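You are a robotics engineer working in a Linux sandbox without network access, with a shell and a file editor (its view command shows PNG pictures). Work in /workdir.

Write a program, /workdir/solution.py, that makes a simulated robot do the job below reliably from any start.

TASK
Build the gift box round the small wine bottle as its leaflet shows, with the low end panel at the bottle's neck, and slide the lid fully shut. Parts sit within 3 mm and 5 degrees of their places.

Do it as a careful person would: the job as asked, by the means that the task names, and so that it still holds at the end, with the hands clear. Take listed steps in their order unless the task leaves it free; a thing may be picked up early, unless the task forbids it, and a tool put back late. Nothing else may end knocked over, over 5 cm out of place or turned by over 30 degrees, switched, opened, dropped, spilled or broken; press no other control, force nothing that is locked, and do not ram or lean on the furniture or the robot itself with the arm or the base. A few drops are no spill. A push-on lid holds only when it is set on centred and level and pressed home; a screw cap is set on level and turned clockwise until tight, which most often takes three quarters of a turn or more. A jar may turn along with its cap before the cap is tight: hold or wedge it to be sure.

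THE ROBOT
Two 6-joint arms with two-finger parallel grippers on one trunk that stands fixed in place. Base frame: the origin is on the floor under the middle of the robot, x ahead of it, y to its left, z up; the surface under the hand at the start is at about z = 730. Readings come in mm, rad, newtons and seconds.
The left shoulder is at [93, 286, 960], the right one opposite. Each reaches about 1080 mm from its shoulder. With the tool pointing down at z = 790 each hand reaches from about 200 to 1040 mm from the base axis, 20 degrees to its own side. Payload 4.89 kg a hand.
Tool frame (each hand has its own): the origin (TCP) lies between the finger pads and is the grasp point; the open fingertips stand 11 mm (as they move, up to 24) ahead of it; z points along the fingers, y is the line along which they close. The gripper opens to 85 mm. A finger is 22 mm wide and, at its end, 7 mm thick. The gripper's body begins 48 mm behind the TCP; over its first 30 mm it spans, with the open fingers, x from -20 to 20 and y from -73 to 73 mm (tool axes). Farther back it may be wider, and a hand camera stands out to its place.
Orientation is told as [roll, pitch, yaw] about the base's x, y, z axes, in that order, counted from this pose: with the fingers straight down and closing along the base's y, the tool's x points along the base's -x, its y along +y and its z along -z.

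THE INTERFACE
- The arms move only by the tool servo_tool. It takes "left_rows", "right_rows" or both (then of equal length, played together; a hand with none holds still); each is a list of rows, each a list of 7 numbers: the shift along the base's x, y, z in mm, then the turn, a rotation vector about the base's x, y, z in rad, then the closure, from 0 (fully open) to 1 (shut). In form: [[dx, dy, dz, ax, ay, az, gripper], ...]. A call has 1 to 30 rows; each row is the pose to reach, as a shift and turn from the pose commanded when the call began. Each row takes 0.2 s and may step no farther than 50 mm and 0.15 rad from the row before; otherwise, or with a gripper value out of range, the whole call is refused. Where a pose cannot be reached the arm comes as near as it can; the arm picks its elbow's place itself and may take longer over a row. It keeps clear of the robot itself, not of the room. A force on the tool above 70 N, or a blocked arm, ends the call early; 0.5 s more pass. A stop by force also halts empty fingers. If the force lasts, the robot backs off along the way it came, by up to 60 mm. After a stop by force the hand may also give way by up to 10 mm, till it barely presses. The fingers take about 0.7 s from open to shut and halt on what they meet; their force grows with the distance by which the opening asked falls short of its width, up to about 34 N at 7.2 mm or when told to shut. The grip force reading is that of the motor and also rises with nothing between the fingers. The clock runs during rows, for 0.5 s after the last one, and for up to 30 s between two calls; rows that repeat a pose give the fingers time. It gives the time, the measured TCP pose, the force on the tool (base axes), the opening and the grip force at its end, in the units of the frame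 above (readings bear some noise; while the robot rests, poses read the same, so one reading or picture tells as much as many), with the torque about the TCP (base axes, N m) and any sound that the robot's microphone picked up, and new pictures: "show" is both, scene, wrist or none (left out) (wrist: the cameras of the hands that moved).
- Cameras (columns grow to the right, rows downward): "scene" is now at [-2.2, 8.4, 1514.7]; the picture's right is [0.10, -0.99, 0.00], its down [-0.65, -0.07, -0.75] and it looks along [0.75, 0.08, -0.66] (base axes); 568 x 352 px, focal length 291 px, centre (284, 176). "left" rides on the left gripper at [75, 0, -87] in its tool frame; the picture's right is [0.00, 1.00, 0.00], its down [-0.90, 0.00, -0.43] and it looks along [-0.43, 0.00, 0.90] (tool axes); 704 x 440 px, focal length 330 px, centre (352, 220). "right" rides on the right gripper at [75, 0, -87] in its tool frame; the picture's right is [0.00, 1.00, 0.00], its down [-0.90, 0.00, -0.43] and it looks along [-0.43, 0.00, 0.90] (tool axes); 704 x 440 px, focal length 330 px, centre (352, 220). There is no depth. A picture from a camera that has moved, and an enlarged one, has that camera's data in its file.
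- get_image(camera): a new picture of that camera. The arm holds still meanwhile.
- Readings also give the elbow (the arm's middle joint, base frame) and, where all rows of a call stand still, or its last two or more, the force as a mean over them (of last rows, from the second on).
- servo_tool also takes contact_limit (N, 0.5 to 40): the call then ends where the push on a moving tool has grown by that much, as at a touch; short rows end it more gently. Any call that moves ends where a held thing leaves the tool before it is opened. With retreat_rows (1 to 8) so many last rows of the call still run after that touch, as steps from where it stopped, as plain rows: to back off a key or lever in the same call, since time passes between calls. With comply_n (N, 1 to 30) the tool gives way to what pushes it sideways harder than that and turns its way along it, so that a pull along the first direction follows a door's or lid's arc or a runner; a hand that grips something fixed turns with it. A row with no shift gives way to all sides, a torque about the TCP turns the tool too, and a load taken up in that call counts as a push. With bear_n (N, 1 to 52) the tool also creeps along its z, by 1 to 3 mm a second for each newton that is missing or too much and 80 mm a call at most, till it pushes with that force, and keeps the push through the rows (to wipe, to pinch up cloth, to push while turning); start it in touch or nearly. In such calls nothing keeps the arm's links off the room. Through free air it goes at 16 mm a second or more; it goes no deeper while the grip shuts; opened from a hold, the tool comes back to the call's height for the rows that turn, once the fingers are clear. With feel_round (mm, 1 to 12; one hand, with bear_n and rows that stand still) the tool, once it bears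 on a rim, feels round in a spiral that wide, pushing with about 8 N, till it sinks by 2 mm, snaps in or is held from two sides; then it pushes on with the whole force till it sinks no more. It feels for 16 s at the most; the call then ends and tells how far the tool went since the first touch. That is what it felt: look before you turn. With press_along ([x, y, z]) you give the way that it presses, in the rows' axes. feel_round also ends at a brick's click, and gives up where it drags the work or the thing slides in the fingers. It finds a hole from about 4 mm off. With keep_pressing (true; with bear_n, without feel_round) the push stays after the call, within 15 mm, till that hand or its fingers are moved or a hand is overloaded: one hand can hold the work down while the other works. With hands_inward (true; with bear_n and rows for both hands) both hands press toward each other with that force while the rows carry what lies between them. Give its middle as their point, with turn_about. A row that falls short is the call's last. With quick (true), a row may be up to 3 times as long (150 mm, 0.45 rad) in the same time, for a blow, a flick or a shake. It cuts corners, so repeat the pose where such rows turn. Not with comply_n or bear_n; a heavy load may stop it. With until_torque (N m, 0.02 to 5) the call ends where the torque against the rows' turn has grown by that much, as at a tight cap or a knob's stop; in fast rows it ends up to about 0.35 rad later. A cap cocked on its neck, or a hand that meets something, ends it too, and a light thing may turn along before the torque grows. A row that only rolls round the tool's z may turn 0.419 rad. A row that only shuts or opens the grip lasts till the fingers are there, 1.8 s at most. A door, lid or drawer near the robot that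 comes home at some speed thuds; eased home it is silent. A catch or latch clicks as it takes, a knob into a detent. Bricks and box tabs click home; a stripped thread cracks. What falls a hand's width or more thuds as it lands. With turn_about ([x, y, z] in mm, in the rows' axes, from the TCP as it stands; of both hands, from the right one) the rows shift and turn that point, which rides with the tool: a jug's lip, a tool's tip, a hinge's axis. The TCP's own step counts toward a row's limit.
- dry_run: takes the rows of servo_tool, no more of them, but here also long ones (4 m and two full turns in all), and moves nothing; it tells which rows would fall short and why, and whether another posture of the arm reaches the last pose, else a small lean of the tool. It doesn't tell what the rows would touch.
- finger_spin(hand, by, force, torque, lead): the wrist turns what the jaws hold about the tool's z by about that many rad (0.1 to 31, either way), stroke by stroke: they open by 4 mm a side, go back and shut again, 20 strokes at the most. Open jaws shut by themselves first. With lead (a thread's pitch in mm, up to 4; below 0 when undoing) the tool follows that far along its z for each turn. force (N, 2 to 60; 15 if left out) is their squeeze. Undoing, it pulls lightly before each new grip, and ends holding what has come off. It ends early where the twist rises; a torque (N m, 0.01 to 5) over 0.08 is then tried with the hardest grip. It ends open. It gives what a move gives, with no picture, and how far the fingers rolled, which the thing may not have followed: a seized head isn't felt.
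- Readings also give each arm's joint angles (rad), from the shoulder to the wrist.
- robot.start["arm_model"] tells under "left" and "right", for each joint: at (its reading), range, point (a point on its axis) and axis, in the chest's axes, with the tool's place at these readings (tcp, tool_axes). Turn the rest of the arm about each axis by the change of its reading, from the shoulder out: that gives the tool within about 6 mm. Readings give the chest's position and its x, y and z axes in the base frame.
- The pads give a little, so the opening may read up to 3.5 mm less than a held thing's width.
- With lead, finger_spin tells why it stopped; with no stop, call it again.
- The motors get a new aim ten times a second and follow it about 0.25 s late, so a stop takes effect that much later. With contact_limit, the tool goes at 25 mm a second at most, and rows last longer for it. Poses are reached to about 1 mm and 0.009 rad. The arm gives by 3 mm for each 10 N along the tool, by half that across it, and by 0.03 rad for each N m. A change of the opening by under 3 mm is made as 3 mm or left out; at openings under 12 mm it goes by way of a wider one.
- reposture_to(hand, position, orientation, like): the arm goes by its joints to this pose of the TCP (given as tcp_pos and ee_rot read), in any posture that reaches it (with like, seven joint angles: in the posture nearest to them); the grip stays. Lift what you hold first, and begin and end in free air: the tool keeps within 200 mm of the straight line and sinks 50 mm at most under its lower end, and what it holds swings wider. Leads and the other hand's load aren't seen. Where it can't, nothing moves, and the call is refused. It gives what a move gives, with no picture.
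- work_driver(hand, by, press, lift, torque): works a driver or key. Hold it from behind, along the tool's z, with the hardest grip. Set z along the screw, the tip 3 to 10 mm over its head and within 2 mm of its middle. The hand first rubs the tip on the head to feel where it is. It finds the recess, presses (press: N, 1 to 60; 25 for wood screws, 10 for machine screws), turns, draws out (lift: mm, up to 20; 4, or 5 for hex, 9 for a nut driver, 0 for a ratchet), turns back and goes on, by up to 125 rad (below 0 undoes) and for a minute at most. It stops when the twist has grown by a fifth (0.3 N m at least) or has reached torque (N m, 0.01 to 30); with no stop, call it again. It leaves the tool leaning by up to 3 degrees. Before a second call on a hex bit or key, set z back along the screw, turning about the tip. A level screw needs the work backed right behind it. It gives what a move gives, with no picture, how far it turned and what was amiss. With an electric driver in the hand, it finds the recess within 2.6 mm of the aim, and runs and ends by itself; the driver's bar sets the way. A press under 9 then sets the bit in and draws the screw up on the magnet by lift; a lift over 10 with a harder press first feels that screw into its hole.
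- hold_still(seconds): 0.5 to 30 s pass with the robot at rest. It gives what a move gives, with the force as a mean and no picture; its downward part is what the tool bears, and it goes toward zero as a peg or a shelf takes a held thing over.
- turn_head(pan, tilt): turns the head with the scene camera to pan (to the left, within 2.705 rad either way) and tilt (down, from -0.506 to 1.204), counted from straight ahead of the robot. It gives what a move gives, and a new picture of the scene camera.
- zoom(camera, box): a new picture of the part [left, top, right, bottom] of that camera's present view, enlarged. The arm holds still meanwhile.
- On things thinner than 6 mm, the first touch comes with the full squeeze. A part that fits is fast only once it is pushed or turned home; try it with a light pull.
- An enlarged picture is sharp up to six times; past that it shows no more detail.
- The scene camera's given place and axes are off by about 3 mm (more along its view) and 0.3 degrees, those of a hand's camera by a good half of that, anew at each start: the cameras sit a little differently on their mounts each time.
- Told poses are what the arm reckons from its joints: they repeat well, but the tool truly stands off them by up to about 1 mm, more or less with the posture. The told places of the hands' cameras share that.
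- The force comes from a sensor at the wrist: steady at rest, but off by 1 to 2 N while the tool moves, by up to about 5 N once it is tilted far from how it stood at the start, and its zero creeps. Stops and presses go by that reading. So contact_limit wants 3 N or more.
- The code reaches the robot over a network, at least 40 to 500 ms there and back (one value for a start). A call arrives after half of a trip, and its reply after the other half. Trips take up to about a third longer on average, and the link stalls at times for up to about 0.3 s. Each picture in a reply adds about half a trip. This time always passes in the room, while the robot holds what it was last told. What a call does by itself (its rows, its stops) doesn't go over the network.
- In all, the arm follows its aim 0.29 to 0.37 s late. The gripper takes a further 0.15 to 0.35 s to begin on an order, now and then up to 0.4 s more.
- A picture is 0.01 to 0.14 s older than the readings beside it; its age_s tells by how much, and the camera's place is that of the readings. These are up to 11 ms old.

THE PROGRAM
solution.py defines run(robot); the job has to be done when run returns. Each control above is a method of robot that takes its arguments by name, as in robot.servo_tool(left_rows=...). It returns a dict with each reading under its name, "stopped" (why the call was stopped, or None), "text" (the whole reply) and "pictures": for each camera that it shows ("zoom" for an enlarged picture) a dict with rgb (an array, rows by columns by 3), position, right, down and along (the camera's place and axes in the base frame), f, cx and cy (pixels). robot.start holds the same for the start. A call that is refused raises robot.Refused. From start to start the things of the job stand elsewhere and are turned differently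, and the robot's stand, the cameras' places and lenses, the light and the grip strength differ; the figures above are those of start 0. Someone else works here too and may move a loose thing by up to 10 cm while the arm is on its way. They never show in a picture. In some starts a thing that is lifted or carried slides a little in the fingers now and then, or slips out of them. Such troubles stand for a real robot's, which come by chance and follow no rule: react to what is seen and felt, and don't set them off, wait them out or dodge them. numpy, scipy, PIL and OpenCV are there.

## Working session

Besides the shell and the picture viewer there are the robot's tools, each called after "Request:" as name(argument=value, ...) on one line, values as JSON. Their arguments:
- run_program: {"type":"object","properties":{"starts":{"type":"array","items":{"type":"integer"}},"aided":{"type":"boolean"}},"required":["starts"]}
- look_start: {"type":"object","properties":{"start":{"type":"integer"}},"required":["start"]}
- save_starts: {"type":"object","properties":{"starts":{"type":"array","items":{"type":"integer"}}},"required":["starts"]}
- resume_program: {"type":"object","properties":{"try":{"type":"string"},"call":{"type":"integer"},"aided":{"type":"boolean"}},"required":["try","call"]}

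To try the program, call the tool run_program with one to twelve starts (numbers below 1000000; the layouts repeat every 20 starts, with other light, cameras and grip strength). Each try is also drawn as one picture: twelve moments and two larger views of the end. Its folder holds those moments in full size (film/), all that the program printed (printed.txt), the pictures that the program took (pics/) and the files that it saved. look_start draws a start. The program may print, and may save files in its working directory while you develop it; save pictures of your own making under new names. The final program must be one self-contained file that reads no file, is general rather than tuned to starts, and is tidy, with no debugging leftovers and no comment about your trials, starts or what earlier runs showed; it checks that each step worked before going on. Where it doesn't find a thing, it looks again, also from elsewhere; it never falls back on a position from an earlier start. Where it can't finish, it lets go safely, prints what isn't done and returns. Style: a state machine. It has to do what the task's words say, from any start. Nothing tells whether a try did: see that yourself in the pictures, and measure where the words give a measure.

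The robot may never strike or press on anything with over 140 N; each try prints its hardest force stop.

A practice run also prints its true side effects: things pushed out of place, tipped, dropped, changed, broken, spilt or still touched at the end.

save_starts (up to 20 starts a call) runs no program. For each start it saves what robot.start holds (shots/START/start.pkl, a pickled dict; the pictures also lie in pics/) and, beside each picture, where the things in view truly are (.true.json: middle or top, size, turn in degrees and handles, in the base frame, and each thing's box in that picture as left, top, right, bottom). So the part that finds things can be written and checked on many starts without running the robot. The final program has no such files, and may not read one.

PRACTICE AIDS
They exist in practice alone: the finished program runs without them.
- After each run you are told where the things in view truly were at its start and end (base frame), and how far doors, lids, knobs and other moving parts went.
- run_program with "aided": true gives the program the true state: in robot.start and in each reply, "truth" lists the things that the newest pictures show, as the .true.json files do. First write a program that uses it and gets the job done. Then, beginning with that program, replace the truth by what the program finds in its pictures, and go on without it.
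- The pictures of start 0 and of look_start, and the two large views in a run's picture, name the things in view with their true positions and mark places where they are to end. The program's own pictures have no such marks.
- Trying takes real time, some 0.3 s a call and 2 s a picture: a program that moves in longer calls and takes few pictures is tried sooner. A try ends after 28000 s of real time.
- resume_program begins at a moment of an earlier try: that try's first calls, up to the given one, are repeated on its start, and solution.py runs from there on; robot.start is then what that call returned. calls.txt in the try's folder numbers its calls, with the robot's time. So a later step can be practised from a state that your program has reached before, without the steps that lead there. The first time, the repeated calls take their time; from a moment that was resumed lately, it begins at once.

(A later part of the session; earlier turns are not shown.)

```bash
cd /workdir; cat dev/src/e_bench.py
```

```text
# ---------------------------------------------------------------------------- what stands on the table

SEEN = 0.5


def find_kit(view):
    """The kit's rough pose, from the teal of its board as seen from above; None if it isn't seen."""
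    cell, half = 5.0, 100
    xs, ys = np.arange(-200, 1800, cell), np.arange(-1200, 1200, cell)
    ground = np.stack([*np.meshgrid(xs, ys), np.full((len(ys), len(xs)), TABLE_HEIGHT + BOARD_TOP - TABLE_TOP)], -1)
    teal = view.read(likeness(view.image, 'teal'), ground).astype(np.float32)
    offsets = np.stack(np.meshgrid(*[np.arange(-half, half + 1) * cell] * 2), -1)

    def covered(group, margin=0):
        return (np.abs(offsets[:, :, None] - group[:, 3, :2]) < group[:, 4, :2] + margin).all(-1).any(-1)

    laid_out = np.concatenate([FLOOR.solids, RACKS.solids])
    bare = covered(BOARD.solids) & ~covered(laid_out)
    pattern = (2.0 * bare - covered(BOARD.solids, 50)).astype(np.float32)
    best = (0.45 * bare.sum(), None)
    for yaw in np.arange(-180, 180, 2.0):
        turned = cv2.warpAffine(pattern, cv2.getRotationMatrix2D((half, half), -yaw, 1), pattern.shape)
        _, score, _, (i, j) = cv2.minMaxLoc(cv2.matchTemplate(teal, turned, cv2.TM_CCORR))
        if score > best[0]:
            best = (score, level(xs[i + half], ys[j + half], TABLE_HEIGHT - TABLE_TOP, yaw))
    return best[1]


def laid(shape, up):
    """The pose of a shape that rests on z = 0 with one of its own axes pointing up."""
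    axis = np.cross(up, Z) if abs(up[2]) < 1 else X
    pose = frame(turn=angle_between(up, Z) * axis)
    return shifted(pose, -placed(pose, shape.corners)[:, 2].min() * Z)


class Bench:
    """The believed poses of the kit's fixtures and parts, and the ways to measure them."""

    def __init__(self, kit):
        self.board, self.racks, self.floor = Body(BOARD, kit), Body(RACKS, kit), Body(FLOOR, kit)
        self.parts = [Part(kind, kit @ home) for kind, home in RACKED]
        self.missing = [Part(BOTTLE, kit @ frame((80, -390, BOARD_TOP))), Part(FOOT_CRADLE, kit @ frame((0, 300, 0)))]
        self.doubted = []

    @property
    def bodies(self):
        return [self.board, self.racks, self.floor, *self.parts]

    @property
    def box(self):
        return [self.floor] + [part for part in self.parts if part.step is not None]

    def obstacles(self, *without):
        group = [body.solids for body in self.bodies if body not in without]
        group += [placed_boxes(level(*part.middle[:2], TABLE_HEIGHT), boxes((-130, 130, -130, 130, 0, 210)))
                  for part in self.missing if part.kind is BOTTLE]
        return np.concatenate(group + [placed_boxes(self.board.pose, TABLE_AND_LEAFLETS)])

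    def seat(self, step, short=0.0):
        """The pose of a step's part in the box, or `short` mm before it gets there."""
        return shifted(self.floor.pose @ STEPS[step][1], short * self.way_out(step))

    def way_out(self, step):
        return self.floor.pose[:3, :3] @ STEPS[step][0].way_out

    def shortfall(self, part, step):
        """How far a part still is from its seat, along its way in."""
        return (part.middle - placed(self.seat(step), part.shape.middle)) @ self.way_out(step)

    def is_engaged(self, part, step):
        """Whether a part sits in the box on the way to its seat."""
        short = self.shortfall(part, step)
        return short < part.kind.entries[0] - 2 and is_near(part.pose, self.seat(step, short), 4, 5)

    def place_box(self, x, y, yaw):
        self.floor.pose = level(x, y, self.board.pose[2, 3], yaw)
        for part in self.box[1:]:
            part.pose = self.seat(part.step)

    def next_step(self):
        return min(set(range(len(STEPS) + 1)) - {part.step for part in self.parts})

    def lose(self, part):
        """Notes that a part is no longer where it was believed to be."""
        self.parts.remove(part)
        self.missing.append(part)

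    def ground(self, points):
        """The height of the table, board, rack or floor under each point."""
        heights = np.full(len(points), self.board.pose[2, 3] + TABLE_TOP)
        for box in np.concatenate([self.board.solids, self.racks.solids, self.floor.solids]):
            over = (np.abs((points - box[3]) @ box[:2].T) < box[4, :2]).all(1)
            heights[over] = np.maximum(heights[over], box[3, 2] + box[4, 2])
        return heights

    def support(self, views, *bodies):
        return support(views, bodies, self.bodies)

    def measure_kit(self, views, reach, camera_spread=None):
        """Fits the whole kit as it was laid out, and with it the cameras' common error."""
        kit = Freedom(self.bodies, (20, 20, 0, 0, 0, 3), self.board.pose)
        features = [self.board, self.racks, self.floor, *(p for p in self.parts if p.kind is LID)]
        span, turn = (-reach, reach, reach / 8), (-reach / 8, reach / 8, reach / 32)
        search(views[:1], features, self.bodies, kit, grid(span, span, 0, 0, 0, turn), reach / 12)
        fit(views[:1], features, self.bodies, [kit], (4, 3))
        if camera_spread:
            camera = Freedom(views, camera_spread)
            fit(views, [self.floor], self.bodies, [kit, camera], (14, 10, 7, 5, 3))
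            fit(views, features, self.bodies, [kit, camera], (3, 2, 2))
            return camera.motion
        return None

    def measure_head(self, views):
        """The error of the head's camera, once the kit's pose is known."""
        camera = Freedom(views, (3, 3, 5, 0.3, 0.3, 0.3))
        span = (-0.9, 0.9, 0.06)
        search(views, self.bodies, self.bodies, camera, grid(0, 0, 0, span, span, 0), 1.5)
        fit(views, self.bodies, self.bodies, [camera], (5, 4, 3, 2, 2))
        return camera.motion

    def tell_apart(self, views, part):
        """Turns a part to one of its lookalikes, if the pictures confirm that one better."""
        poses = [part.pose @ level(0, 0, 0, yaw) for yaw in (0, *part.kind.lookalikes)]
        merits = []
        for part.pose in poses:
            merits.append(self.support(views, part) + 0.04 * (not merits))
        part.pose = poses[np.argmax(merits)]

    def measure_loose(self, views, part, reach=10.0):
        """Fits a part that lies or stands near where it is believed to be; gives its support."""
        spread = (8, 8, 0.3, 0.7, 0.7, 8)
        freedom = Freedom([part], spread, level(*part.middle))
        for share in (1, 0.3):
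            span, turn = (-reach * share, reach * share, reach * share / 8), (-9 * share, 9 * share, 1.5 * share)
            search(views, [part], self.bodies, freedom, grid(span, span, 0, 0, 0, turn), reach * share / 10)
        fit(views, [part], self.bodies, [freedom], (4, 3, 2, 2))
        self.tell_apart(views, part)
        return self.support(views, part)

    def box_fitting(self, views):
        """The bodies by which the box is fitted, and the freedoms: its own and those of the farther cameras."""
        cameras = [Freedom([view], (1.0, 1.0, 1.0, 0.03, 0.03, 0.05)) for view in views[1:]]
        features = [body for body in self.box if body.shape is not BOTTLE.shape]
        return features, [Freedom(self.box, (4, 4, 0.5, 0.1, 0.1, 2), self.floor.pose), *cameras]

    def measure_box(self, views):
        """Fits the floor, which lies loose on the board, with all that is built on it."""
        self.place_box(*self.floor.pose[:2, 3], heading(self.floor.pose[:3, 0]))
        features, freedoms = self.box_fitting(views)
        for reach, step in ((24, 2), (4, 0.5)):
            span, turn = (-reach, reach, step), (-reach / 4, reach / 4, step / 2)
            search(views, features, self.bodies, freedoms[0], grid(span, span, 0, 0, 0, turn), step / 2)
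        fit(views, features, self.bodies, freedoms, (6, 4, 3, 2))
        return self.support(views, *features)

    def measure_held(self, views, arm):
        """Fits a held part, which can slide and turn between the pads; gives its support.

        The last fit takes in the box, so that the cameras' errors drop out between the two.
        """
        part, expected, pads = arm.load, arm.load.pose, arm.pose @ frame(10 * Z)
        spread, finds = (8, 0.7, 8, part.kind.sag, 12, 0.7), []
        for pivot in (0, 20, -20, 40, -40):
            part.pose = expected
            slip = Freedom([part], spread, pads)
            slip.add((0, 0, 0, 0, pivot, 0))
            for reach in (14, 5, 2):
                span = (-reach, reach, reach / 8)
                search(views, [part], self.bodies, slip, grid(span, 0, span, 0, span, 0), reach / 10)
            fit(views, [part], self.bodies, [slip], (4, 3, 2, 2))
            finds.append((self.support(views, part) - abs(pivot) / 400, part.pose))
            if finds[0][0] > 0.8:
                break
        part.pose = max(finds, key=lambda find: find[0])[1]
        if is_near(expected, part.pose, 2.2, 1.5):
            part.pose, spread = expected, (0.35, 0.5, 0.35, part.kind.sag, 0.3, 0.4)
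        features, freedoms = self.box_fitting(views)
        fit(views, [part, *features], self.bodies, [Freedom([part], spread, pads), *freedoms], (4, 3, 2, 2))
        arm.carry(part)
        return self.support(views, part)

    def measure_freely(self, views, part, spread):
        """Fits a part that may have shifted and tilted any way, by about `spread` mm and degrees."""
        freedom = Freedom([part], [spread] * 6, level(*part.middle))
        span = (-2 * spread, 2 * spread, spread / 4)
        for ranges in ((span, span, span, 0, 0, 0), (0, 0, 0, span, span, span)):
            search(views, [part], self.bodies, freedom, grid(*ranges), max(0.7, spread / 4))
        fit(views, [part], self.bodies, [freedom], (6, 4, 3, 2, 2))
        return self.support(views, part)

    def measure_seated(self, views, part):
        """Fits a part that has been let go at its seat; gives its support."""
        along, up, lean = part.kind.play
        pivot = level(*part.pose[:3, 3], heading(self.floor.pose[:3, 0]))
        freedom = Freedom([part], (0.4, along, up, lean, lean, 1), pivot)
        tilts = (-3 * lean, 3 * lean, lean / 6)
        for ranges in ((0, (-3 * along, 3 * along, 0.6), (-up, 3 * up, 0.6), 0, 0, 0), (0, 0, 0, tilts, tilts, 0)):
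            search(views, [part], self.bodies, freedom, grid(*ranges))
        fit(views, [part], self.bodies, [freedom], (4, 3, 2, 2))
        if part.step == max(built.step for built in self.box[1:]):
            self.tell_apart(views, part)
        return self.support(views, part)

    def is_in_sight(self, views, part):
        return sum(map(len, traces_of(views, [part], self.bodies))) > 50

    def seating(self, views, part):
        """Where the pictures show a built part, with their support, and whether that is at its seat."""
        seat, middle = part.pose, part.middle
        confirmed = self.measure_seated(views, part)
        found, sits = part.pose, np.linalg.norm(part.middle - middle) < 2.4 and apart(seat, part.pose)[1] < 3
        part.pose = seat
        return found, confirmed, sits and confirmed > SEEN

    def guesses(self, view, kind, count):
        """The resting poses of a kind of part that best suit one picture's colours and edges."""
        colour = likeness(view.image, kind.material)
        pixels = np.argwhere(colour > 0.5)[:, ::-1]
        scale = view.focal / np.linalg.norm(view.on_plane(view.centre, self.board.pose[2, 3]) - view.eye)
        pixels = pixels[np.unique(pixels // max(1.0, 3 * scale), axis=0, return_index=True)[1]]
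        maps = np.stack(view.edge_maps(max(1.0, 1.5 * scale)))
        found = []
        for up in kind.ups:
            rest = laid(kind.shape, up)
            anchor = placed(rest, kind.spots[0])
            places = self.places(view, pixels, anchor[2])
            for yaw in range(0, 360 // (len(kind.twins) if up[2] else 1), 5) if len(places) else ():
                pose = frame(turn=yaw * Z) @ shifted(rest, -anchor)
                spots = view.read(colour, places[:, None] + placed(pose, kind.spots)).mean(1)
                for group in clusters(np.nonzero(spots > 0.55)[0], places):
                    merit = spots[group] / 2 + outline_merit(view, maps, kind.shape, pose, places[group])
                    found.append((merit.max(), shifted(pose, places[group[merit.argmax()]])))
        found.sort(key=lambda item: -item[0])
        chosen = []
        for _, pose in found:
            if len(chosen) < count and not any(is_near(pose, other, 8, 15) for other in chosen):
                chosen.append(pose)
        return chosen

    def places(self, view, pixels, height):
        """Where pixels would be if they showed something this high above its ground, in the open."""
        places = []
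        for ground in self.board.pose[2, 3] + np.array([TABLE_TOP, BOARD_TOP, -1, 0, 11]):
            points = view.on_plane(pixels, ground + height)
            local = placed(inverse(self.board.pose), points)
            on_table = (np.abs(local[:, 0] + 25) < 215) & (np.abs(local[:, 1]) < 720)
            places.append(points[on_table & (np.abs(self.ground(points) - ground) < 0.9)])
        places = np.concatenate(places)
        known = grown(np.concatenate([part.solids for part in self.parts]), 2.0)
        return places[view.shows(places, known)]

    def locate(self, views, lost):
        """Searches pictures of one place for a lost part; gives its least support in them, and the find.

        It may still be where it was. Two pictures also tell a part that rests askew on something.
        """
        if not views:
            return 0.0, None
        obstacles = np.concatenate([body.solids for body in self.bodies])
        finds = [(0.0, Part(lost.kind, lost.pose))]
        self.measure_loose(views, finds[0][1], 4.0)
        for view in views:
            for pose in self.guesses(view, lost.kind, 6):
                resting = Part(lost.kind, pose)
                self.measure_loose([view], resting, 4.0)
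                options = [(0.03, resting)]
                if len(views) > 1:
                    options.append((0.12, Part(lost.kind, resting.pose)))
                    self.measure_loose(views, resting, 4.0)
                    self.measure_freely(views, options[1][1], 6.0)
                finds += [(doubt, part) for doubt, part in options if clearance(part.solids, obstacles) > -4]
        rated = [(min(self.support([view], part) for view in views) - doubt, part) for doubt, part in finds]
        return max(rated, key=lambda find: find[0])


def clusters(indices, places):
    """Splits indices into groups whose places lie in the same square of 100 mm."""
    squares = places[indices, :2] // 100 @ (1, 1000)
    return [indices[squares == square] for square in np.unique(squares)]


def outline_merit(view, maps, shape, pose, places):
    """How clearly a shape's edges show, for a pose shifted to each of some neighbouring places."""
    middle = places.mean(0)
    marks = shape.marks_for(placed(inverse(pose), view.eye - middle))
    marks = marks[::len(marks) // 60 + 1]
    points = placed(pose, marks[:, 0])
    along = view.project(middle + points + marks[:, 1] @ pose[:3, :3].T) - view.project(middle + points)
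    directions = np.rint(np.arctan2(along[:, 0], -along[:, 1]) * 8 / np.pi).astype(int) % 8
    pixels = np.clip(np.rint(view.project(places[:, None] + points)).astype(int), 0, view.size - 1)
    return maps[directions, pixels[..., 1], pixels[..., 0]].mean(1)
```

```bash
cd /workdir; cat dev/src/f_planner.py
```

```text
# ---------------------------------------------------------------------------- planning grasps and ways

STAND_OFF = 65.0
HOVER_GAP = 22.0
WAY_GAP = 12.0
LOAD_SLIP = 12.0
EASY_GAP = 4.0
TOUCH_GAP = 0.8


@dataclass(eq=False)
class Grasp:
    """A tool pose in the part's frame, the width between the pads, and how poor a hold it is."""
    pose: np.ndarray
    width: float
    cost: float


@dataclass
class Plan:
    """How an arm takes a part, which counts as turned about its z by `twin`."""
    cost: float
    part: Part
    arm: Arm
    grasp: Grasp = None
    twin: float = 0.0
    opening: float = FULL_OPENING
    direct: bool = True


@functools.lru_cache(None)
def grasps_of(kind):
    """All the ways to hold a part at its sites with enough of the pads on it."""
    grasps = []
    for rank, (axis, span) in enumerate(kind.sites):
        box = boxes(span)[0]
        middle, half, closing = box[3], box[4], np.eye(3)[axis]
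        width = 2 * half[axis]
        steps = [np.arange(0.5 - h, h) if k != axis else [0.0] for k, h in enumerate(half)]
        face = np.array(list(itertools.product(*steps)))
        for angle, bite in itertools.product(np.arange(0, 360, 7.5), (12, 9, 6, 3, 2)):
            ahead = placed(frame(turn=angle * closing), np.roll(closing, 1))
            across = np.cross(closing, ahead)
            area = np.sum((np.abs(face @ across) < 11) & (face @ ahead < bite))
            tcp = middle + (bite - fingertip(width)) * ahead
            cost = 0.7 * rank + 7 * (1 - area / min(len(face), 500)) + abs(bite - 9) / 20
            for sign in (1, -1) if area >= 90 else ():
                grasps.append(Grasp(from_axes(sign * across, sign * closing, ahead, tcp), width, cost))
    return [grasp for grasp in grasps if clearance(
        placed_boxes(grasp.pose, palm_solids(round(grasp.width))), kind.shape.solids) > 1]


def lean_cost(pose):
    lean = np.degrees(np.arccos(np.clip(-pose[2, 2], -1, 1)))
    return lean / 20 + (lean / 45) ** 2 if lean < 70 else np.inf


def hand_solids(opening):
    return np.concatenate([finger_solids(round(opening)), grown(palm_solids(round(opening)), 2.0)])


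class Planner:
    """Chooses grasps, viewpoints and ways that the arms can reach without touching anything."""

    def __init__(self, bench, arms):
        self.bench, self.arms = bench, arms

    @property
    def empty_arms(self):
        return [arm for arm in self.arms if not arm.load]

    def gap(self, arm, pose, opening, obstacles, load=None):
        """The room left round an arm at a tool pose; minus infinity where it can't get."""
        posture = arm.posture(pose)
        if posture is None:
            return -np.inf
        hand = hand_solids(opening) if load is None else np.concatenate([hand_solids(opening), load])
        return clearance(np.concatenate([placed_boxes(pose, hand), grown(posture.links, 10.0)]), obstacles)

    def rate(self, arm, grasp, poses, obstacles):
        """The cost of working at these tool poses, and how wide the fingers can open at the first."""
        postures = [arm.posture(pose) for pose in poses]
        if None in postures or (shut := min(self.gap(arm, p, grasp.width, obstacles) for p in poses)) < TOUCH_GAP:
            return np.inf, None
        spare, spin = min(p.spare_reach for p in postures), max(abs(p.spin) for p in postures)
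        cost = max(0, 45 - spare) / 12 + max(0, spin - 100) / 40 + max(0, -arm.side * poses[0][1, 3]) / 150
        options = [(np.inf, None)]
        for wider, penalty in ((20, 0), (10, 0.7)):
            opening = min(FULL_OPENING, grasp.width + wider)
            gap = min(shut, *(self.gap(arm, pose, opening, obstacles) for pose in poses[:2]))
            if gap >= TOUCH_GAP:
                options.append((cost + penalty + 0.7 * max(0, EASY_GAP - gap), opening))
        return min(options)

    def rate_pick(self, arm, grasp, pose, obstacles):
        tool = pose @ grasp.pose
        return self.rate(arm, grasp, [tool, backed(tool, STAND_OFF), shifted(tool, 30 * Z)], obstacles)

    def rate_place(self, arm, grasp, step, obstacles, last=0.0):
        entry = STEPS[step][0].entries[0]
        tools = [self.bench.seat(step, short) @ grasp.pose for short in (last, entry / 2, entry + HOVER_GAP)]
        return self.rate(arm, grasp, [tools[0], backed(tools[0], 25), *tools[1:]], obstacles)

    def nearest_to_seat(self, arm, step):
        """How near to its seat an arm can bring its load as it now lies in the fingers.

        None if that is not well inside the box.
        """
        held = Grasp(inverse(arm.hold), arm.opening, 0.0)
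        obstacles = grown(self.bench.obstacles(arm.load), -1.0)
        shorts = np.arange(0, STEPS[step][0].entries[0] / 3, 4)
        return next((last for last in shorts if self.rate_place(arm, held, step, obstacles, last)[0] < np.inf), None)

    def picks(self, part, seat=None):
        """The ways to take a part as (least cost, twin, grasp), the most promising first."""
        options = []
        for twin in part.kind.twins:
            pose = part.pose @ level(0, 0, 0, twin)
            for grasp in grasps_of(part.kind):
                cost = grasp.cost + lean_cost(pose @ grasp.pose)
                options.append((cost if seat is None else cost + lean_cost(seat @ grasp.pose), twin, grasp))
        return sorted((option for option in options if option[0] < np.inf), key=lambda option: option[0])

    def plan(self, part, step):
        """The best way for one hand to bring a part to its seat; None if there is none."""
        obstacles, best = self.bench.obstacles(part), None
        for least, twin, grasp in self.picks(part, self.bench.seat(step)):
            if best and least > best.cost - 0.3:
                break
            for arm in self.empty_arms:
                cost, opening = self.rate_pick(arm, grasp, part.pose @ level(0, 0, 0, twin), obstacles)
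                if cost < np.inf:
                    cost += least + self.rate_place(arm, grasp, step, obstacles)[0]
                if cost < (best.cost if best else np.inf):
                    best = Plan(cost, part, arm, grasp, twin, opening)
        return best

    def plan_fetch(self, part, step):
        """A way to take a part so that the other hand can take it over; None if there is none."""
        obstacles, tried = self.bench.obstacles(part), []
        for least, twin, grasp in self.picks(part) if self.empty_arms == self.arms else ():
            for arm in self.arms:
                if any(arm is other and is_near(grasp.pose, pose, 10, 20) for other, pose in tried):
                    continue
                cost, opening = self.rate_pick(arm, grasp, part.pose @ level(0, 0, 0, twin), obstacles)
                if cost < 4:
                    tried.append((arm, grasp.pose))
                    if self.plan_meeting(part, step, arm, grasp.pose, grasp.width):
                        return Plan(least + cost, part, arm, grasp, twin, opening, direct=False)
        return None

    def plan_meeting(self, part, step, giver, held, width):
        """Where a hand, at pose `held` in the part's frame, offers the part, and how the other takes it."""
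        taker = next(arm for arm in self.arms if arm is not giver)
        obstacles, seat = self.bench.obstacles(part), self.bench.seat(step)
        giving = placed_boxes(held, np.concatenate([hand_solids(width), hand_solids(min(FULL_OPENING, width + 14))]))
        options = [(grasp.cost + lean_cost(seat @ grasp.pose), grasp) for grasp in grasps_of(part.kind)]
        for cost, grasp in sorted(options, key=lambda option: option[0]):
            wide = min(FULL_OPENING, grasp.width + 20)
            if cost == np.inf or angle_between(held[:3, 2], grasp.pose[:3, 2]) < 55 or min(
                    clearance(placed_boxes(grasp.pose, hand_solids(w)), giving) for w in (wide, grasp.width)) < 2.5:
                continue
            if self.rate_place(taker, grasp, step, obstacles)[0] == np.inf:
                continue
            for pose in self.meeting_poses(part, giver, held, grasp.pose):
                tools = [(giver, pose @ held), (taker, pose @ grasp.pose)]
                gaps = [self.gap(arm, backed(tool, back), FULL_OPENING, obstacles)
                        for arm, tool in tools for back in (0, STAND_OFF)]
                if min(gaps) > 20 and clearance(placed_boxes(pose, part.shape.solids), obstacles) > 25 and \
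                        clearance(*(arm.posture(tool).links for arm, tool in tools)) > 50:
                    return pose @ held, Plan(cost, part, taker, grasp, 0, wide)
        return None

    def meeting_poses(self, part, giver, held, taken):
        """Poses of a part over the board's front in which each hand comes from its own side."""
        down, across = unit(held[:3, 2] + taken[:3, 2]), unit(held[:3, 2] - taken[:3, 2])
        own = from_axes(across, down, np.cross(across, down), part.shape.middle)
        for height, tip, yaw in itertools.product((110, 160), (0, 25), (0, 30, -30)):
            place = (min(self.bench.board.pose[0, 3] - 130, 640), 0, self.bench.board.pose[2, 3] + height)
            upright = from_axes(-giver.side * Y, -Z, giver.side * X, (0, 0, 0))
            yield level(*place, yaw) @ frame(turn=-tip * Y) @ upright @ inverse(own)

    def free_place(self, arm):
        """A tool pose that has the load, turned as it is, just above the bare table beside the board."""
        obstacles, load = self.surroundings(arm)
        foot = np.append(arm.load.middle[:2], arm.load.corners[:, 2].min())
        things = np.concatenate([body.solids for body in self.bench.bodies if body is not arm.load])
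        for x, y in itertools.product((-60, 0, -120, 60), (540, 580, 500)):
            pose = shifted(arm.pose, placed(self.bench.board.pose, (x, arm.side * y, TABLE_TOP + 30)) - foot)
            if clearance(placed_boxes(pose, load), things) > 5 and self.gap(arm, pose, arm.opening, obstacles, load) > WAY_GAP:
                return pose
        return None

    def surroundings(self, arm):
        """What an arm has to keep clear of as things stand, and the room its load needs, in the tool's frame."""
        others = [grown(other.solids, 0.0 if other.load or arm.load else 25.0) for other in self.arms if other is not arm]
        load = grown(placed_boxes(arm.hold, arm.load.shape.solids), LOAD_SLIP) if arm.load else None
        return np.concatenate([self.bench.obstacles(arm.load), *others]), load

    def way(self, arm, goal):
        """Rows to a tool pose: straight, or else up, across and down. None if no way is free."""
        obstacles, load = self.surroundings(arm)

        def gap(pose):
            return self.gap(arm, pose, arm.opening, obstacles, load)

        def is_free(poses, margin):
            return all(gap(pose) >= margin for pose in poses[::-1])

        def pulled(pose, by):
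            return shifted(pose, by * unit((arm.base - pose[:3, 3]) * (1, 1, 0)))

        @functools.lru_cache(None)
        def vias(end, height):
            pose = (arm.pose, goal)[end]
            places = [pulled(shifted(pose, (height - pose[2, 3]) * Z), by) for by in (0, 40, 90, 160)]
            return [via for via in places if gap(via) >= WAY_GAP and is_free(between(pose, via, 15.0), margins[end])]

        margins = [min(WAY_GAP, gap(pose) - 1) for pose in (arm.pose, goal)]
        if margins[1] < -1:
            return None
        straight = between(arm.pose, goal, 20.0)
        if is_free(straight, WAY_GAP if len(straight) > 2 else min(margins)):
            return between(arm.pose, goal)
        top = max(arm.pose[2, 3], goal[2, 3])
        for bow, turns, rise in itertools.product((0, 130), (0, 1, -1), (0, 30, 60, 100, 150, 220, -40)):
            for first, last in itertools.product(vias(0, top + rise)[:2], vias(1, top + rise)[:2]):
                across = between(first, last, 25.0, turns)
                across = [pulled(pose, bow * np.sin(np.pi * (k + 1) / len(across))) for k, pose in enumerate(across)]
                if is_free(across, WAY_GAP):
                    across = [row for a, b in zip([first] + across, across) for row in between(a, b, 40.0)]
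                    return between(arm.pose, first) + across + between(last, goal)
        return None

    def viewpoints(self, arm, target, distance, yaws=(0, 45, -45, 90, -90), leans=(0, 15, 30, 45), tilts=(0,)):
        """Tool poses from which a hand looks at a point, the steepest first.

        The hand tilts towards its camera, is turned by a yaw from the arm's own direction,
        and leans back towards its shoulder.
        """
        outward = unit((target - arm.base) * (1, 1, 0))
        in_tool = placed(HAND_CAMERA, distance * unit((0, -0.15, 1)))
        obstacles, _ = self.surroundings(arm)
        for lean, tilt, yaw in itertools.product(leans, tilts, yaws):
            turn = frame(turn=lean * np.cross(outward, Z)) @ level(0, 0, 0, heading(outward) + yaw)
            turn = turn @ frame(turn=-tilt * Y) @ TOOL_DOWN
            pose = shifted(turn, target - placed(turn, in_tool))
            if self.gap(arm, pose, FULL_OPENING, obstacles) > 20:
                yield pose

    def clearest_viewpoints(self, arm, points, distance, first_eye=None):
        """Viewpoints that show most of some points, best first: steep ones, or across a first line of sight."""
        target, scenery = points.mean(0), np.concatenate([body.solids for body in self.bench.bodies])

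        def merit(pose):
            eye = placed(pose, HAND_CAMERA[:3, 3])
            sight = unit(eye - target)
            spread = 1 if first_eye is None else min(0.7, np.linalg.norm(cross(sight, unit(first_eye - target))))
            return np.mean(~hidden(eye, points, scenery)) * (1 + sight[2]) * spread

        poses = self.viewpoints(arm, target, distance, range(-100, 101, 25), (0, 20, 40), (-25, 0))
        return sorted(poses, key=merit, reverse=True)
```

```bash
cd /workdir; cat dev/src/g_job.py
```

```text
# ---------------------------------------------------------------------------- the job

MOST_SETBACKS = 20
LID_NOSE_LAID = 207.0
NUDGES = 0.9 * np.array([(0, 0), (0, 1), (0, -1), (1, 0), (-1, 0), (0, 2), (0, -2), (1, 1), (-1, -1), (1, -1), (-1, 1)])
DIPS = (2.5, 4.5)


class Job:
    """A state machine: each state is a method that does its work and returns the next state."""

    def __init__(self, robot):
        self.arms = [Arm(robot, 'left'), Arm(robot, 'right')]
        self.cameras = Cameras(robot, self.arms)
        self.bench = self.planner = self.plan = None
        self.calibrated = False
        self.step = 0
        self.short, self.nudge = 0.0, np.zeros(3)
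        self.fumbles = 0
        self.setbacks = [0] * (len(STEPS) + 1)

    def run(self):
        state = self.survey
        while state:
            try:
                state = state()
            except Setback as setback:
                print('Setback:', setback)
                self.setbacks[self.step] += 1
                state = self.recover if self.setbacks[self.step] <= MOST_SETBACKS else self.give_up

    # ------------------------------------------------------------------------ shared moves

    def other(self, arm):
        return self.arms[arm is self.arms[0]]

    def parking(self, arm):
        """Where an idle hand waits: out of the way, with its camera turned to the box."""
        return level(*(arm.base + (490, arm.side * 90, 190)), -arm.side * 65) @ frame(turn=-32 * Y) @ TOOL_DOWN

    def move(self, arm, rows, **options):
        """Runs rows and tells why they stopped, if they did; a lost load is a setback."""
        stopped = arm.follow(rows, **options)
        if arm.load and (stopped or arm.opening < 3):
            arm.set_opening(0)
            if arm.opening < 3:
                part = arm.load
                arm.carry(None)
                self.bench.lose(part)
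                raise Setback('the %s has slipped out of the fingers' % part.kind.name)
        return stopped

    def travel(self, arm, goal):
        rows = self.planner.way(arm, goal)
        if rows is None:
            raise Setback('no way is free for the %s arm' % arm.name)
        stopped = self.move(arm, rows)
        if stopped:
            raise Setback(stopped)

    def park(self, arm):
        """Moves a hand aside; one with a load waits low over the table."""
        goal = self.planner.free_place(arm) if arm.load else self.parking(arm)
        if goal is not None and not is_near(arm.pose, goal, 5, 5):
            self.travel(arm, goal)

    def let_go(self, arm, wider=10):
        """Opens a hand a little and draws it back along its fingers, as far as there is room."""
        arm.carry(None)
        arm.set_opening(arm.opening + wider)
        obstacles = self.bench.obstacles()
        backs = [back for back in (STAND_OFF, 45) if self.planner.gap(arm, backed(arm.pose, back), arm.opening, obstacles) > 0]
        arm.line(backed(arm.aim, max(backs, default=25)), 12.0)

    def set_down(self, arm):
        """Lowers a load onto a free place and lets it go; it has to be looked for afterwards."""
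        part = arm.load
        self.park(arm)
        drop = part.corners[:, 2].min() - TABLE_HEIGHT + 10
        self.move(arm, between(arm.pose, shifted(arm.pose, -drop * Z), 3.0), contact_limit=5)
        self.let_go(arm, 20)
        self.bench.lose(part)

    def look(self, arm, viewpoints):
        """A hand's picture from the first viewpoint that it can get to, in a list that may be empty."""
        for pose in itertools.islice(viewpoints, 8):
            rows = self.planner.way(arm, pose)
            if rows and not arm.follow(rows):
                return [self.cameras.hand(arm)]
        return []

    def look_at_box(self, arm):
        """Measures the box in pictures from three sides, which also show the part at work."""
        shown = np.concatenate([body.corners for body in (*self.bench.box, self.plan.part)])
        views = self.cameras.all_round(arm, shown)
        if self.bench.measure_box(views) < SEEN:
            raise Setback('the box is not where it was')
        return views

    def look_over_table(self):
        corners_of = [[(-200, y - 230, TABLE_TOP), (150, y + 230, 170)] for y in (0, -450, 400)]
        return [self.cameras.zoom('scene', placed(self.bench.board.pose, points)) for points in corners_of]

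    def check_posts(self, views):
        """A post that the pictures clearly show pushed over is a setback."""
        for post in (part for part in self.bench.box[1:] if part.kind is POST and self.bench.is_in_sight(views, part)):
            _, confirmed, sits = self.bench.seating(views, post)
            if confirmed > 0.7 and not sits:
                self.bench.doubted.append(post)
                raise Setback('a corner post has been pushed over')

    def look_again(self, arm, part, views):
        """Adds a picture of a part from another side."""
        distance = np.linalg.norm(views[0].eye - part.middle)
        return views + self.look(arm, self.planner.clearest_viewpoints(arm, part.corners, distance, views[0].eye))

    def free_hand_for(self, point):
        """The empty hand that is nearest to a point, with the other one out of its way."""
        arm = min(self.planner.empty_arms, key=lambda arm: np.linalg.norm(arm.base - point))
        self.park(self.other(arm))
        return arm

    # ------------------------------------------------------------------------ states

    def survey(self):
        """Moves the hands aside and finds the kit with the head's camera."""
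        for arm in self.arms:
            above = shifted(arm.pose, (self.parking(arm)[2, 3] - arm.pose[2, 3]) * Z)
            arm.follow(between(arm.pose, above) + between(above, self.parking(arm), 40.0))
        for pan, tilt in ((0.0, 0.75), (0.5, 0.75), (-0.5, 0.75), (0.0, 1.1)):
            kit = find_kit(self.cameras.turn_head(pan, tilt))
            if kit is not None:
                self.bench = Bench(kit)
                self.planner = Planner(self.bench, self.arms)
                return self.calibrate
        raise Setback('the kit is not to be seen')

    def calibrate(self):
        """Finds each camera's error on its mount, from pictures of the kit."""
        bench, cameras = self.bench, self.cameras
        overview = self.look_over_table()
        cameras.balance('scene', overview, bench.floor)
        bench.measure_kit(overview, 24.0)
        for arm in self.arms:
            middle, views = bench.board.pose[:3, 3], []
            for yaws in ((0, 45, -45), (75, 60), (-75, -60)):
                views += self.look(arm, self.planner.viewpoints(arm, middle, 270, yaws))
            views += self.look(arm, self.planner.viewpoints(arm, middle + arm.side * 150 * Y, 340, leans=(15, 30, 45)))
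            self.park(arm)
            cameras.balance(arm.name, views, bench.floor)
            cameras.mounts[arm.name] = cameras.mounts[arm.name] @ bench.measure_kit(views, 12.0, (3, 3, 4, 0.4, 0.4, 0.4))
            if bench.support(views, bench.floor) < 0.7:
                raise Setback('the floor is not clear in the pictures')
        cameras.mounts['scene'] = bench.measure_head(overview)
        self.calibrated = True
        return self.choose

    def choose(self):
        """Takes up the first step of the leaflet that isn't done, and plans it."""
        self.step, self.plan = self.bench.next_step(), None
        if self.bench.missing:
            return self.search
        if self.bench.doubted:
            return self.review
        if self.step == len(STEPS):
            return self.finish
        kind, holders = STEPS[self.step][0], [arm for arm in self.arms if arm.load]
        if holders and holders[0].load.kind is kind:
            self.plan = Plan(0.0, holders[0].load, holders[0])
            self.park(self.other(self.plan.arm))
            return self.carry
        parts = [part for part in self.bench.parts if part.kind is kind and part.step is None]
        parts = [part for part in parts if clearance(part.solids, self.bench.floor.solids) < 10] or parts
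        for make_plan in (self.planner.plan, self.planner.plan_fetch):
            plans = [plan for plan in (make_plan(part, self.step) for part in parts) if plan]
            if plans:
                self.plan = min(plans, key=lambda plan: plan.cost)
                self.park(self.other(self.plan.arm))
                return self.approach
        if holders:
            self.set_down(holders[0])
            return self.choose
        self.bench.lose(parts[0])
        raise Setback('no grasp suits the %s' % kind.name)

    def search(self):
        """Looks for a missing part. The head gives a hint; two pictures from a hand have to agree."""
        bench, lost = self.bench, self.bench.missing[0]
        for arm in self.arms:
            self.park(arm)
        confirmed, hint = max((bench.locate([view], lost) for view in self.look_over_table()), key=lambda find: find[0])
        spots = placed(bench.board.pose, list(itertools.product((-130, 80), range(-500, 501, 200), (0,))))
        spots = [lost.middle] + sorted(spots, key=lambda spot: np.linalg.norm(spot - lost.middle))
        for spot in [hint.middle] + spots if confirmed > SEEN else spots:
            arm = self.free_hand_for(spot)
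            patch = spot + grid((-60, 60, 20), (-60, 60, 20), 0)
            patch[:, 2] = bench.ground(patch) + 5
            views = self.look(arm, self.planner.clearest_viewpoints(arm, patch, 400 if lost.kind is BOTTLE else 300))
            confirmed, part = bench.locate(views, lost)
            if confirmed > SEEN - 0.2:
                confirmed, part = bench.locate(self.look_again(arm, part, views), lost)
            if confirmed > SEEN:
                bench.missing.remove(lost)
                bench.parts.append(part)
                return self.choose
        raise Setback('the %s is not to be found' % lost.kind.name)

    def review(self):
        """Takes a clear look at a built part that was in doubt; if it doesn't sit, it is built in anew."""
        part = self.bench.doubted.pop()
        arm = self.free_hand_for(part.middle)
        views = self.look(arm, self.planner.clearest_viewpoints(arm, part.corners, 250))
        if views and self.bench.is_in_sight(views, part):
            views = self.look_again(arm, part, views)
            self.bench.measure_box(views)
            found, confirmed, sits = self.bench.seating(views, part)
            if not sits:
                part.step, part.pose = None, found
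                if confirmed < SEEN:
                    self.bench.lose(part)
                raise Setback('the %s does not sit in its place' % part.kind.name)
        return self.choose

    def approach(self):
        """Brings the open hand before the part and looks where exactly it is now."""
        plan, arm, part = self.plan, self.plan.arm, self.plan.part
        part.pose = expected = part.pose @ level(0, 0, 0, plan.twin)
        arm.asked = plan.opening
        self.travel(arm, backed(part.pose @ plan.grasp.pose, STAND_OFF))
        views = [self.cameras.hand(arm), self.cameras.zoom('scene', part.corners)]
        if self.other(arm).load is part:
            self.bench.measure_freely(views, part, 1.5)
        elif self.bench.measure_loose(views, part) < SEEN:
            part.pose = expected
            self.bench.lose(part)
            raise Setback('the %s is not where it was' % part.kind.name)
        elif not is_near(expected, part.pose, 8, 8):
            raise Setback('the %s has been moved' % part.kind.name)
        return self.grip

    def grip(self):
        """Feels its way to the part, shuts the fingers and checks their opening."""
        plan, arm, part = self.plan, self.plan.arm, self.plan.part
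        tool = part.pose @ plan.grasp.pose
        far, near = backed(tool, 45), backed(tool, 6)
        arm.follow(between(arm.pose, far, 10.0) + between(far, near, 5.0) + between(near, tool, 2.0), contact_limit=8)
        if is_near(arm.pose, tool, 3, 3):
            arm.set_opening(0)
        if arm.asked or abs(arm.opening + 0.7 - plan.grasp.width) > 3:
            self.let_go(arm, plan.opening - arm.opening)
            raise Setback('the fingers have missed the %s' % part.kind.name)
        part.pose = arm.pose @ inverse(plan.grasp.pose)
        arm.carry(part)
        self.fumbles, self.nudge = 0, np.zeros(3)
        if self.other(arm).load is part:
            return self.take_over
        if self.bench.is_engaged(part, self.step):
            self.short = self.bench.shortfall(part, self.step)
            return self.align
        return self.lift

    def lift(self):
        """Draws the part straight up, till it is clear of its neighbours."""
        arm = self.plan.arm
        obstacles, load = self.planner.surroundings(arm)
        above = shifted(arm.aim, 30 * Z)
        for _ in range(8):
            if self.planner.gap(arm, above, arm.opening, obstacles, load) < WAY_GAP and arm.posture(shifted(above, 10 * Z)):
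                above = shifted(above, 10 * Z)
        if self.move(arm, between(arm.aim, above, 5.0), contact_limit=15):
            self.let_go(arm)
            raise Setback('the %s does not come free' % self.plan.part.kind.name)
        return self.carry if self.plan.direct else self.offer

    def offer(self):
        """Holds the part out to the other hand, which can take it as the box needs."""
        arm, part = self.plan.arm, self.plan.part
        for _ in range(3):
            meeting = self.planner.plan_meeting(part, self.step, arm, inverse(arm.hold), round(arm.opening))
            if meeting is None:
                raise Setback('the hands cannot pass the %s' % part.kind.name)
            self.travel(arm, meeting[0])
            believed = part.pose
            self.bench.measure_held(self.cameras.all_round(arm, part.corners), arm)
            if is_near(believed, part.pose, 2.5, 5):
                self.plan = meeting[1]
                return self.approach
        raise Setback('the %s keeps sliding' % part.kind.name)

    def take_over(self):
        giver = self.other(self.plan.arm)
        self.let_go(giver, 14)
        self.park(giver)
        return self.carry

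    def carry(self):
        """Brings the part to a short way before where it enters the box."""
        arm = self.plan.arm
        self.short = self.plan.part.kind.entries[0] + HOVER_GAP
        self.travel(arm, self.bench.seat(self.step, self.short) @ inverse(arm.hold))
        return self.align

    def align(self):
        """Measures the box and the part in the fingers, and lines the one up with the other."""
        arm, part = self.plan.arm, self.plan.part
        outside = self.short > part.kind.entries[0]
        for _ in range(4):
            hold, views = arm.hold, self.look_at_box(arm)
            if self.bench.measure_held(views, arm) < SEEN - 0.1:
                raise Setback('the %s is not clear in the pictures' % part.kind.name)
            if part.kind.joint in ('grooves', 'rails'):
                self.check_posts(views)
            if outside:
                arm.check_aim()
            elif not is_near(hold, arm.hold, 2.5, 1.8):
                raise Setback('the %s has caught and moved in the fingers' % part.kind.name)
            goal = shifted(self.bench.seat(self.step, self.short), self.nudge) @ inverse(arm.hold)
            lined_up = is_near(arm.pose, goal, 4, 2.5)
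            if not self.move(arm, between(arm.aim, goal, 5.0), contact_limit=6) and lined_up:
                break
        else:
            raise Setback('the %s does not line up with the box' % part.kind.name)
        if outside and part.kind.joint == 'rails':
            return self.lay_nose
        if outside and part.kind.joint == 'grooves' and self.short < part.kind.pauses[0] + 4:
            return self.find_grooves
        return self.insert

    def find_grooves(self):
        """Dips a panel between the posts, here and there, till nothing bears it up.

        Pushed any farther onto a post's top, it would turn in the fingers and drag the post over.
        """
        arm, kind = self.plan.arm, self.plan.part.kind
        middle = arm.aim
        for nudge in NUDGES:
            self.nudge = self.bench.seat(self.step)[:3, :2] @ nudge
            pose = above = shifted(middle, self.nudge)
            self.move(arm, [above])
            free = arm.upward_force()
            for short in kind.entries[0] - np.array(DIPS):
                self.move(arm, between(pose, pose := shifted(above, (short - self.short) * Z), 1.5))
                if arm.upward_force() > free + 1.7:
                    break
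            else:
                self.short = short
                return self.align
            self.move(arm, between(pose, above, 3.0))
        raise Setback('the %s does not find its grooves' % kind.name)

    def lay_nose(self):
        """Brings the lid in high and lays its nose on the low end panel, level with the rails."""
        arm = self.plan.arm
        raised = shifted(arm.aim, 4.5 * Z)
        over = shifted(raised, (LID_NOSE_LAID - self.short) * self.bench.way_out(self.step))
        if self.move(arm, between(arm.aim, raised) + between(raised, over, 2.0), contact_limit=4):
            raise Setback('the lid does not pass between the posts')
        self.move(arm, between(over, shifted(over, -6.5 * Z), 2.0), contact_limit=4)
        self.short = LID_NOSE_LAID
        return self.insert

    def insert(self):
        """Moves the part in, slowly wherever it meets the box anew, and stops at any resistance.

        A chamfer that has stopped a part has also guided it, so the push is tried again as long
        as it gains. Not so where a panel enters, which would turn in the fingers, or with the
        lid, which would shove the box.
        """
        arm, part = self.plan.arm, self.plan.part
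        last = self.planner.nearest_to_seat(arm, self.step)
        if last is None:
            raise Setback('the %s lies too far askew in the fingers' % part.kind.name)
        pause = max((pause for pause in part.kind.pauses if pause < self.short - 4), default=0)
        end = max(pause, last) - 0.6
        limit, pushes = (4.5, 1) if part.kind is LID or pause else (7, 4)
        self.short = max(self.short, end + 0.6)
        for _ in range(pushes):
            shorts = [self.short]
            while shorts[-1] > end:
                ahead = min(abs(shorts[-1] - entry) for entry in (*part.kind.entries, 0))
                shorts.append(max(end, shorts[-1] - np.clip(ahead / 2, 0.8, 5)))
            rows = [shifted(arm.aim, (short - self.short) * self.bench.way_out(self.step)) for short in shorts[1:]]
            stopped = self.move(arm, rows, contact_limit=limit)
            self.short = self.bench.shortfall(part, self.step)
            if not stopped or self.short < last + 1.2 or self.short > shorts[0] - 0.6:
                break
        if self.short < last + 3:
            return self.release
        if stopped:
            raise Setback('the %s sticks %.0f mm before its seat' % (part.kind.name, self.short))
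        return self.align

    def release(self):
        self.let_go(self.plan.arm, 20 if self.plan.part.kind is BOTTLE else 10)
        return self.inspect

    def inspect(self):
        """Counts the part as built in, and notes each one that the pictures don't show at its seat."""
        views, placed_part = self.look_at_box(self.plan.arm), self.plan.part
        placed_part.step, placed_part.pose = self.step, self.bench.seat(self.step)
        for part in self.bench.box[1:]:
            if (part is placed_part or self.bench.is_in_sight(views, part)) and not self.bench.seating(views, part)[2]:
                self.bench.doubted.append(part)
        return self.choose

    def recover(self):
        """Goes on from a setback. A held part is tried again, each time a little aside, and at last set down."""
        if not self.calibrated:
            return self.survey
        holders = [arm for arm in self.arms if self.plan and arm.load is self.plan.part]
        if not holders:
            return self.choose
        arm, part = holders[0], holders[0].load
        self.plan.arm = arm
        self.fumbles += 1
        short, hover = self.bench.shortfall(part, self.step), part.kind.entries[0] + HOVER_GAP
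        at_box = short < hover + 5 and is_near(part.pose, self.bench.seat(self.step, short), 10, 10)
        hopeful = self.fumbles < len(NUDGES) and self.planner.nearest_to_seat(arm, self.step) is not None
        again = hopeful and not self.bench.doubted
        if at_box:
            self.short = min(hover, short + HOVER_GAP) if again else hover
            back = shifted(arm.aim, (self.short - short) * self.bench.way_out(self.step))
            self.move(arm, between(arm.aim, back, 5.0), contact_limit=12)
        self.park(self.other(arm))
        if again:
            self.nudge = self.bench.seat(self.step)[:3, :2] @ NUDGES[self.fumbles if part.kind.joint == 'socket' else 0]
            return self.align if at_box else self.carry
        if not hopeful:
            self.set_down(arm)
        self.park(arm)
        return self.choose

    def give_up(self):
        """Sets down what is held, clears the hands away and tells what is left to do."""
        for arm in self.arms if self.calibrated else ():
            with contextlib.suppress(Setback):
                if arm.load:
                    self.set_down(arm)
                self.park(arm)
        built = {part.step for part in self.bench.parts} if self.calibrated else ()
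        print('Not built in:', ', '.join(kind.name for step, (kind, _) in enumerate(STEPS) if step not in built))

    def finish(self):
        for arm in self.arms:
            self.park(arm)
        print('The gift box is built and its lid is shut.')


def run(robot):
    Job(robot).run()
```

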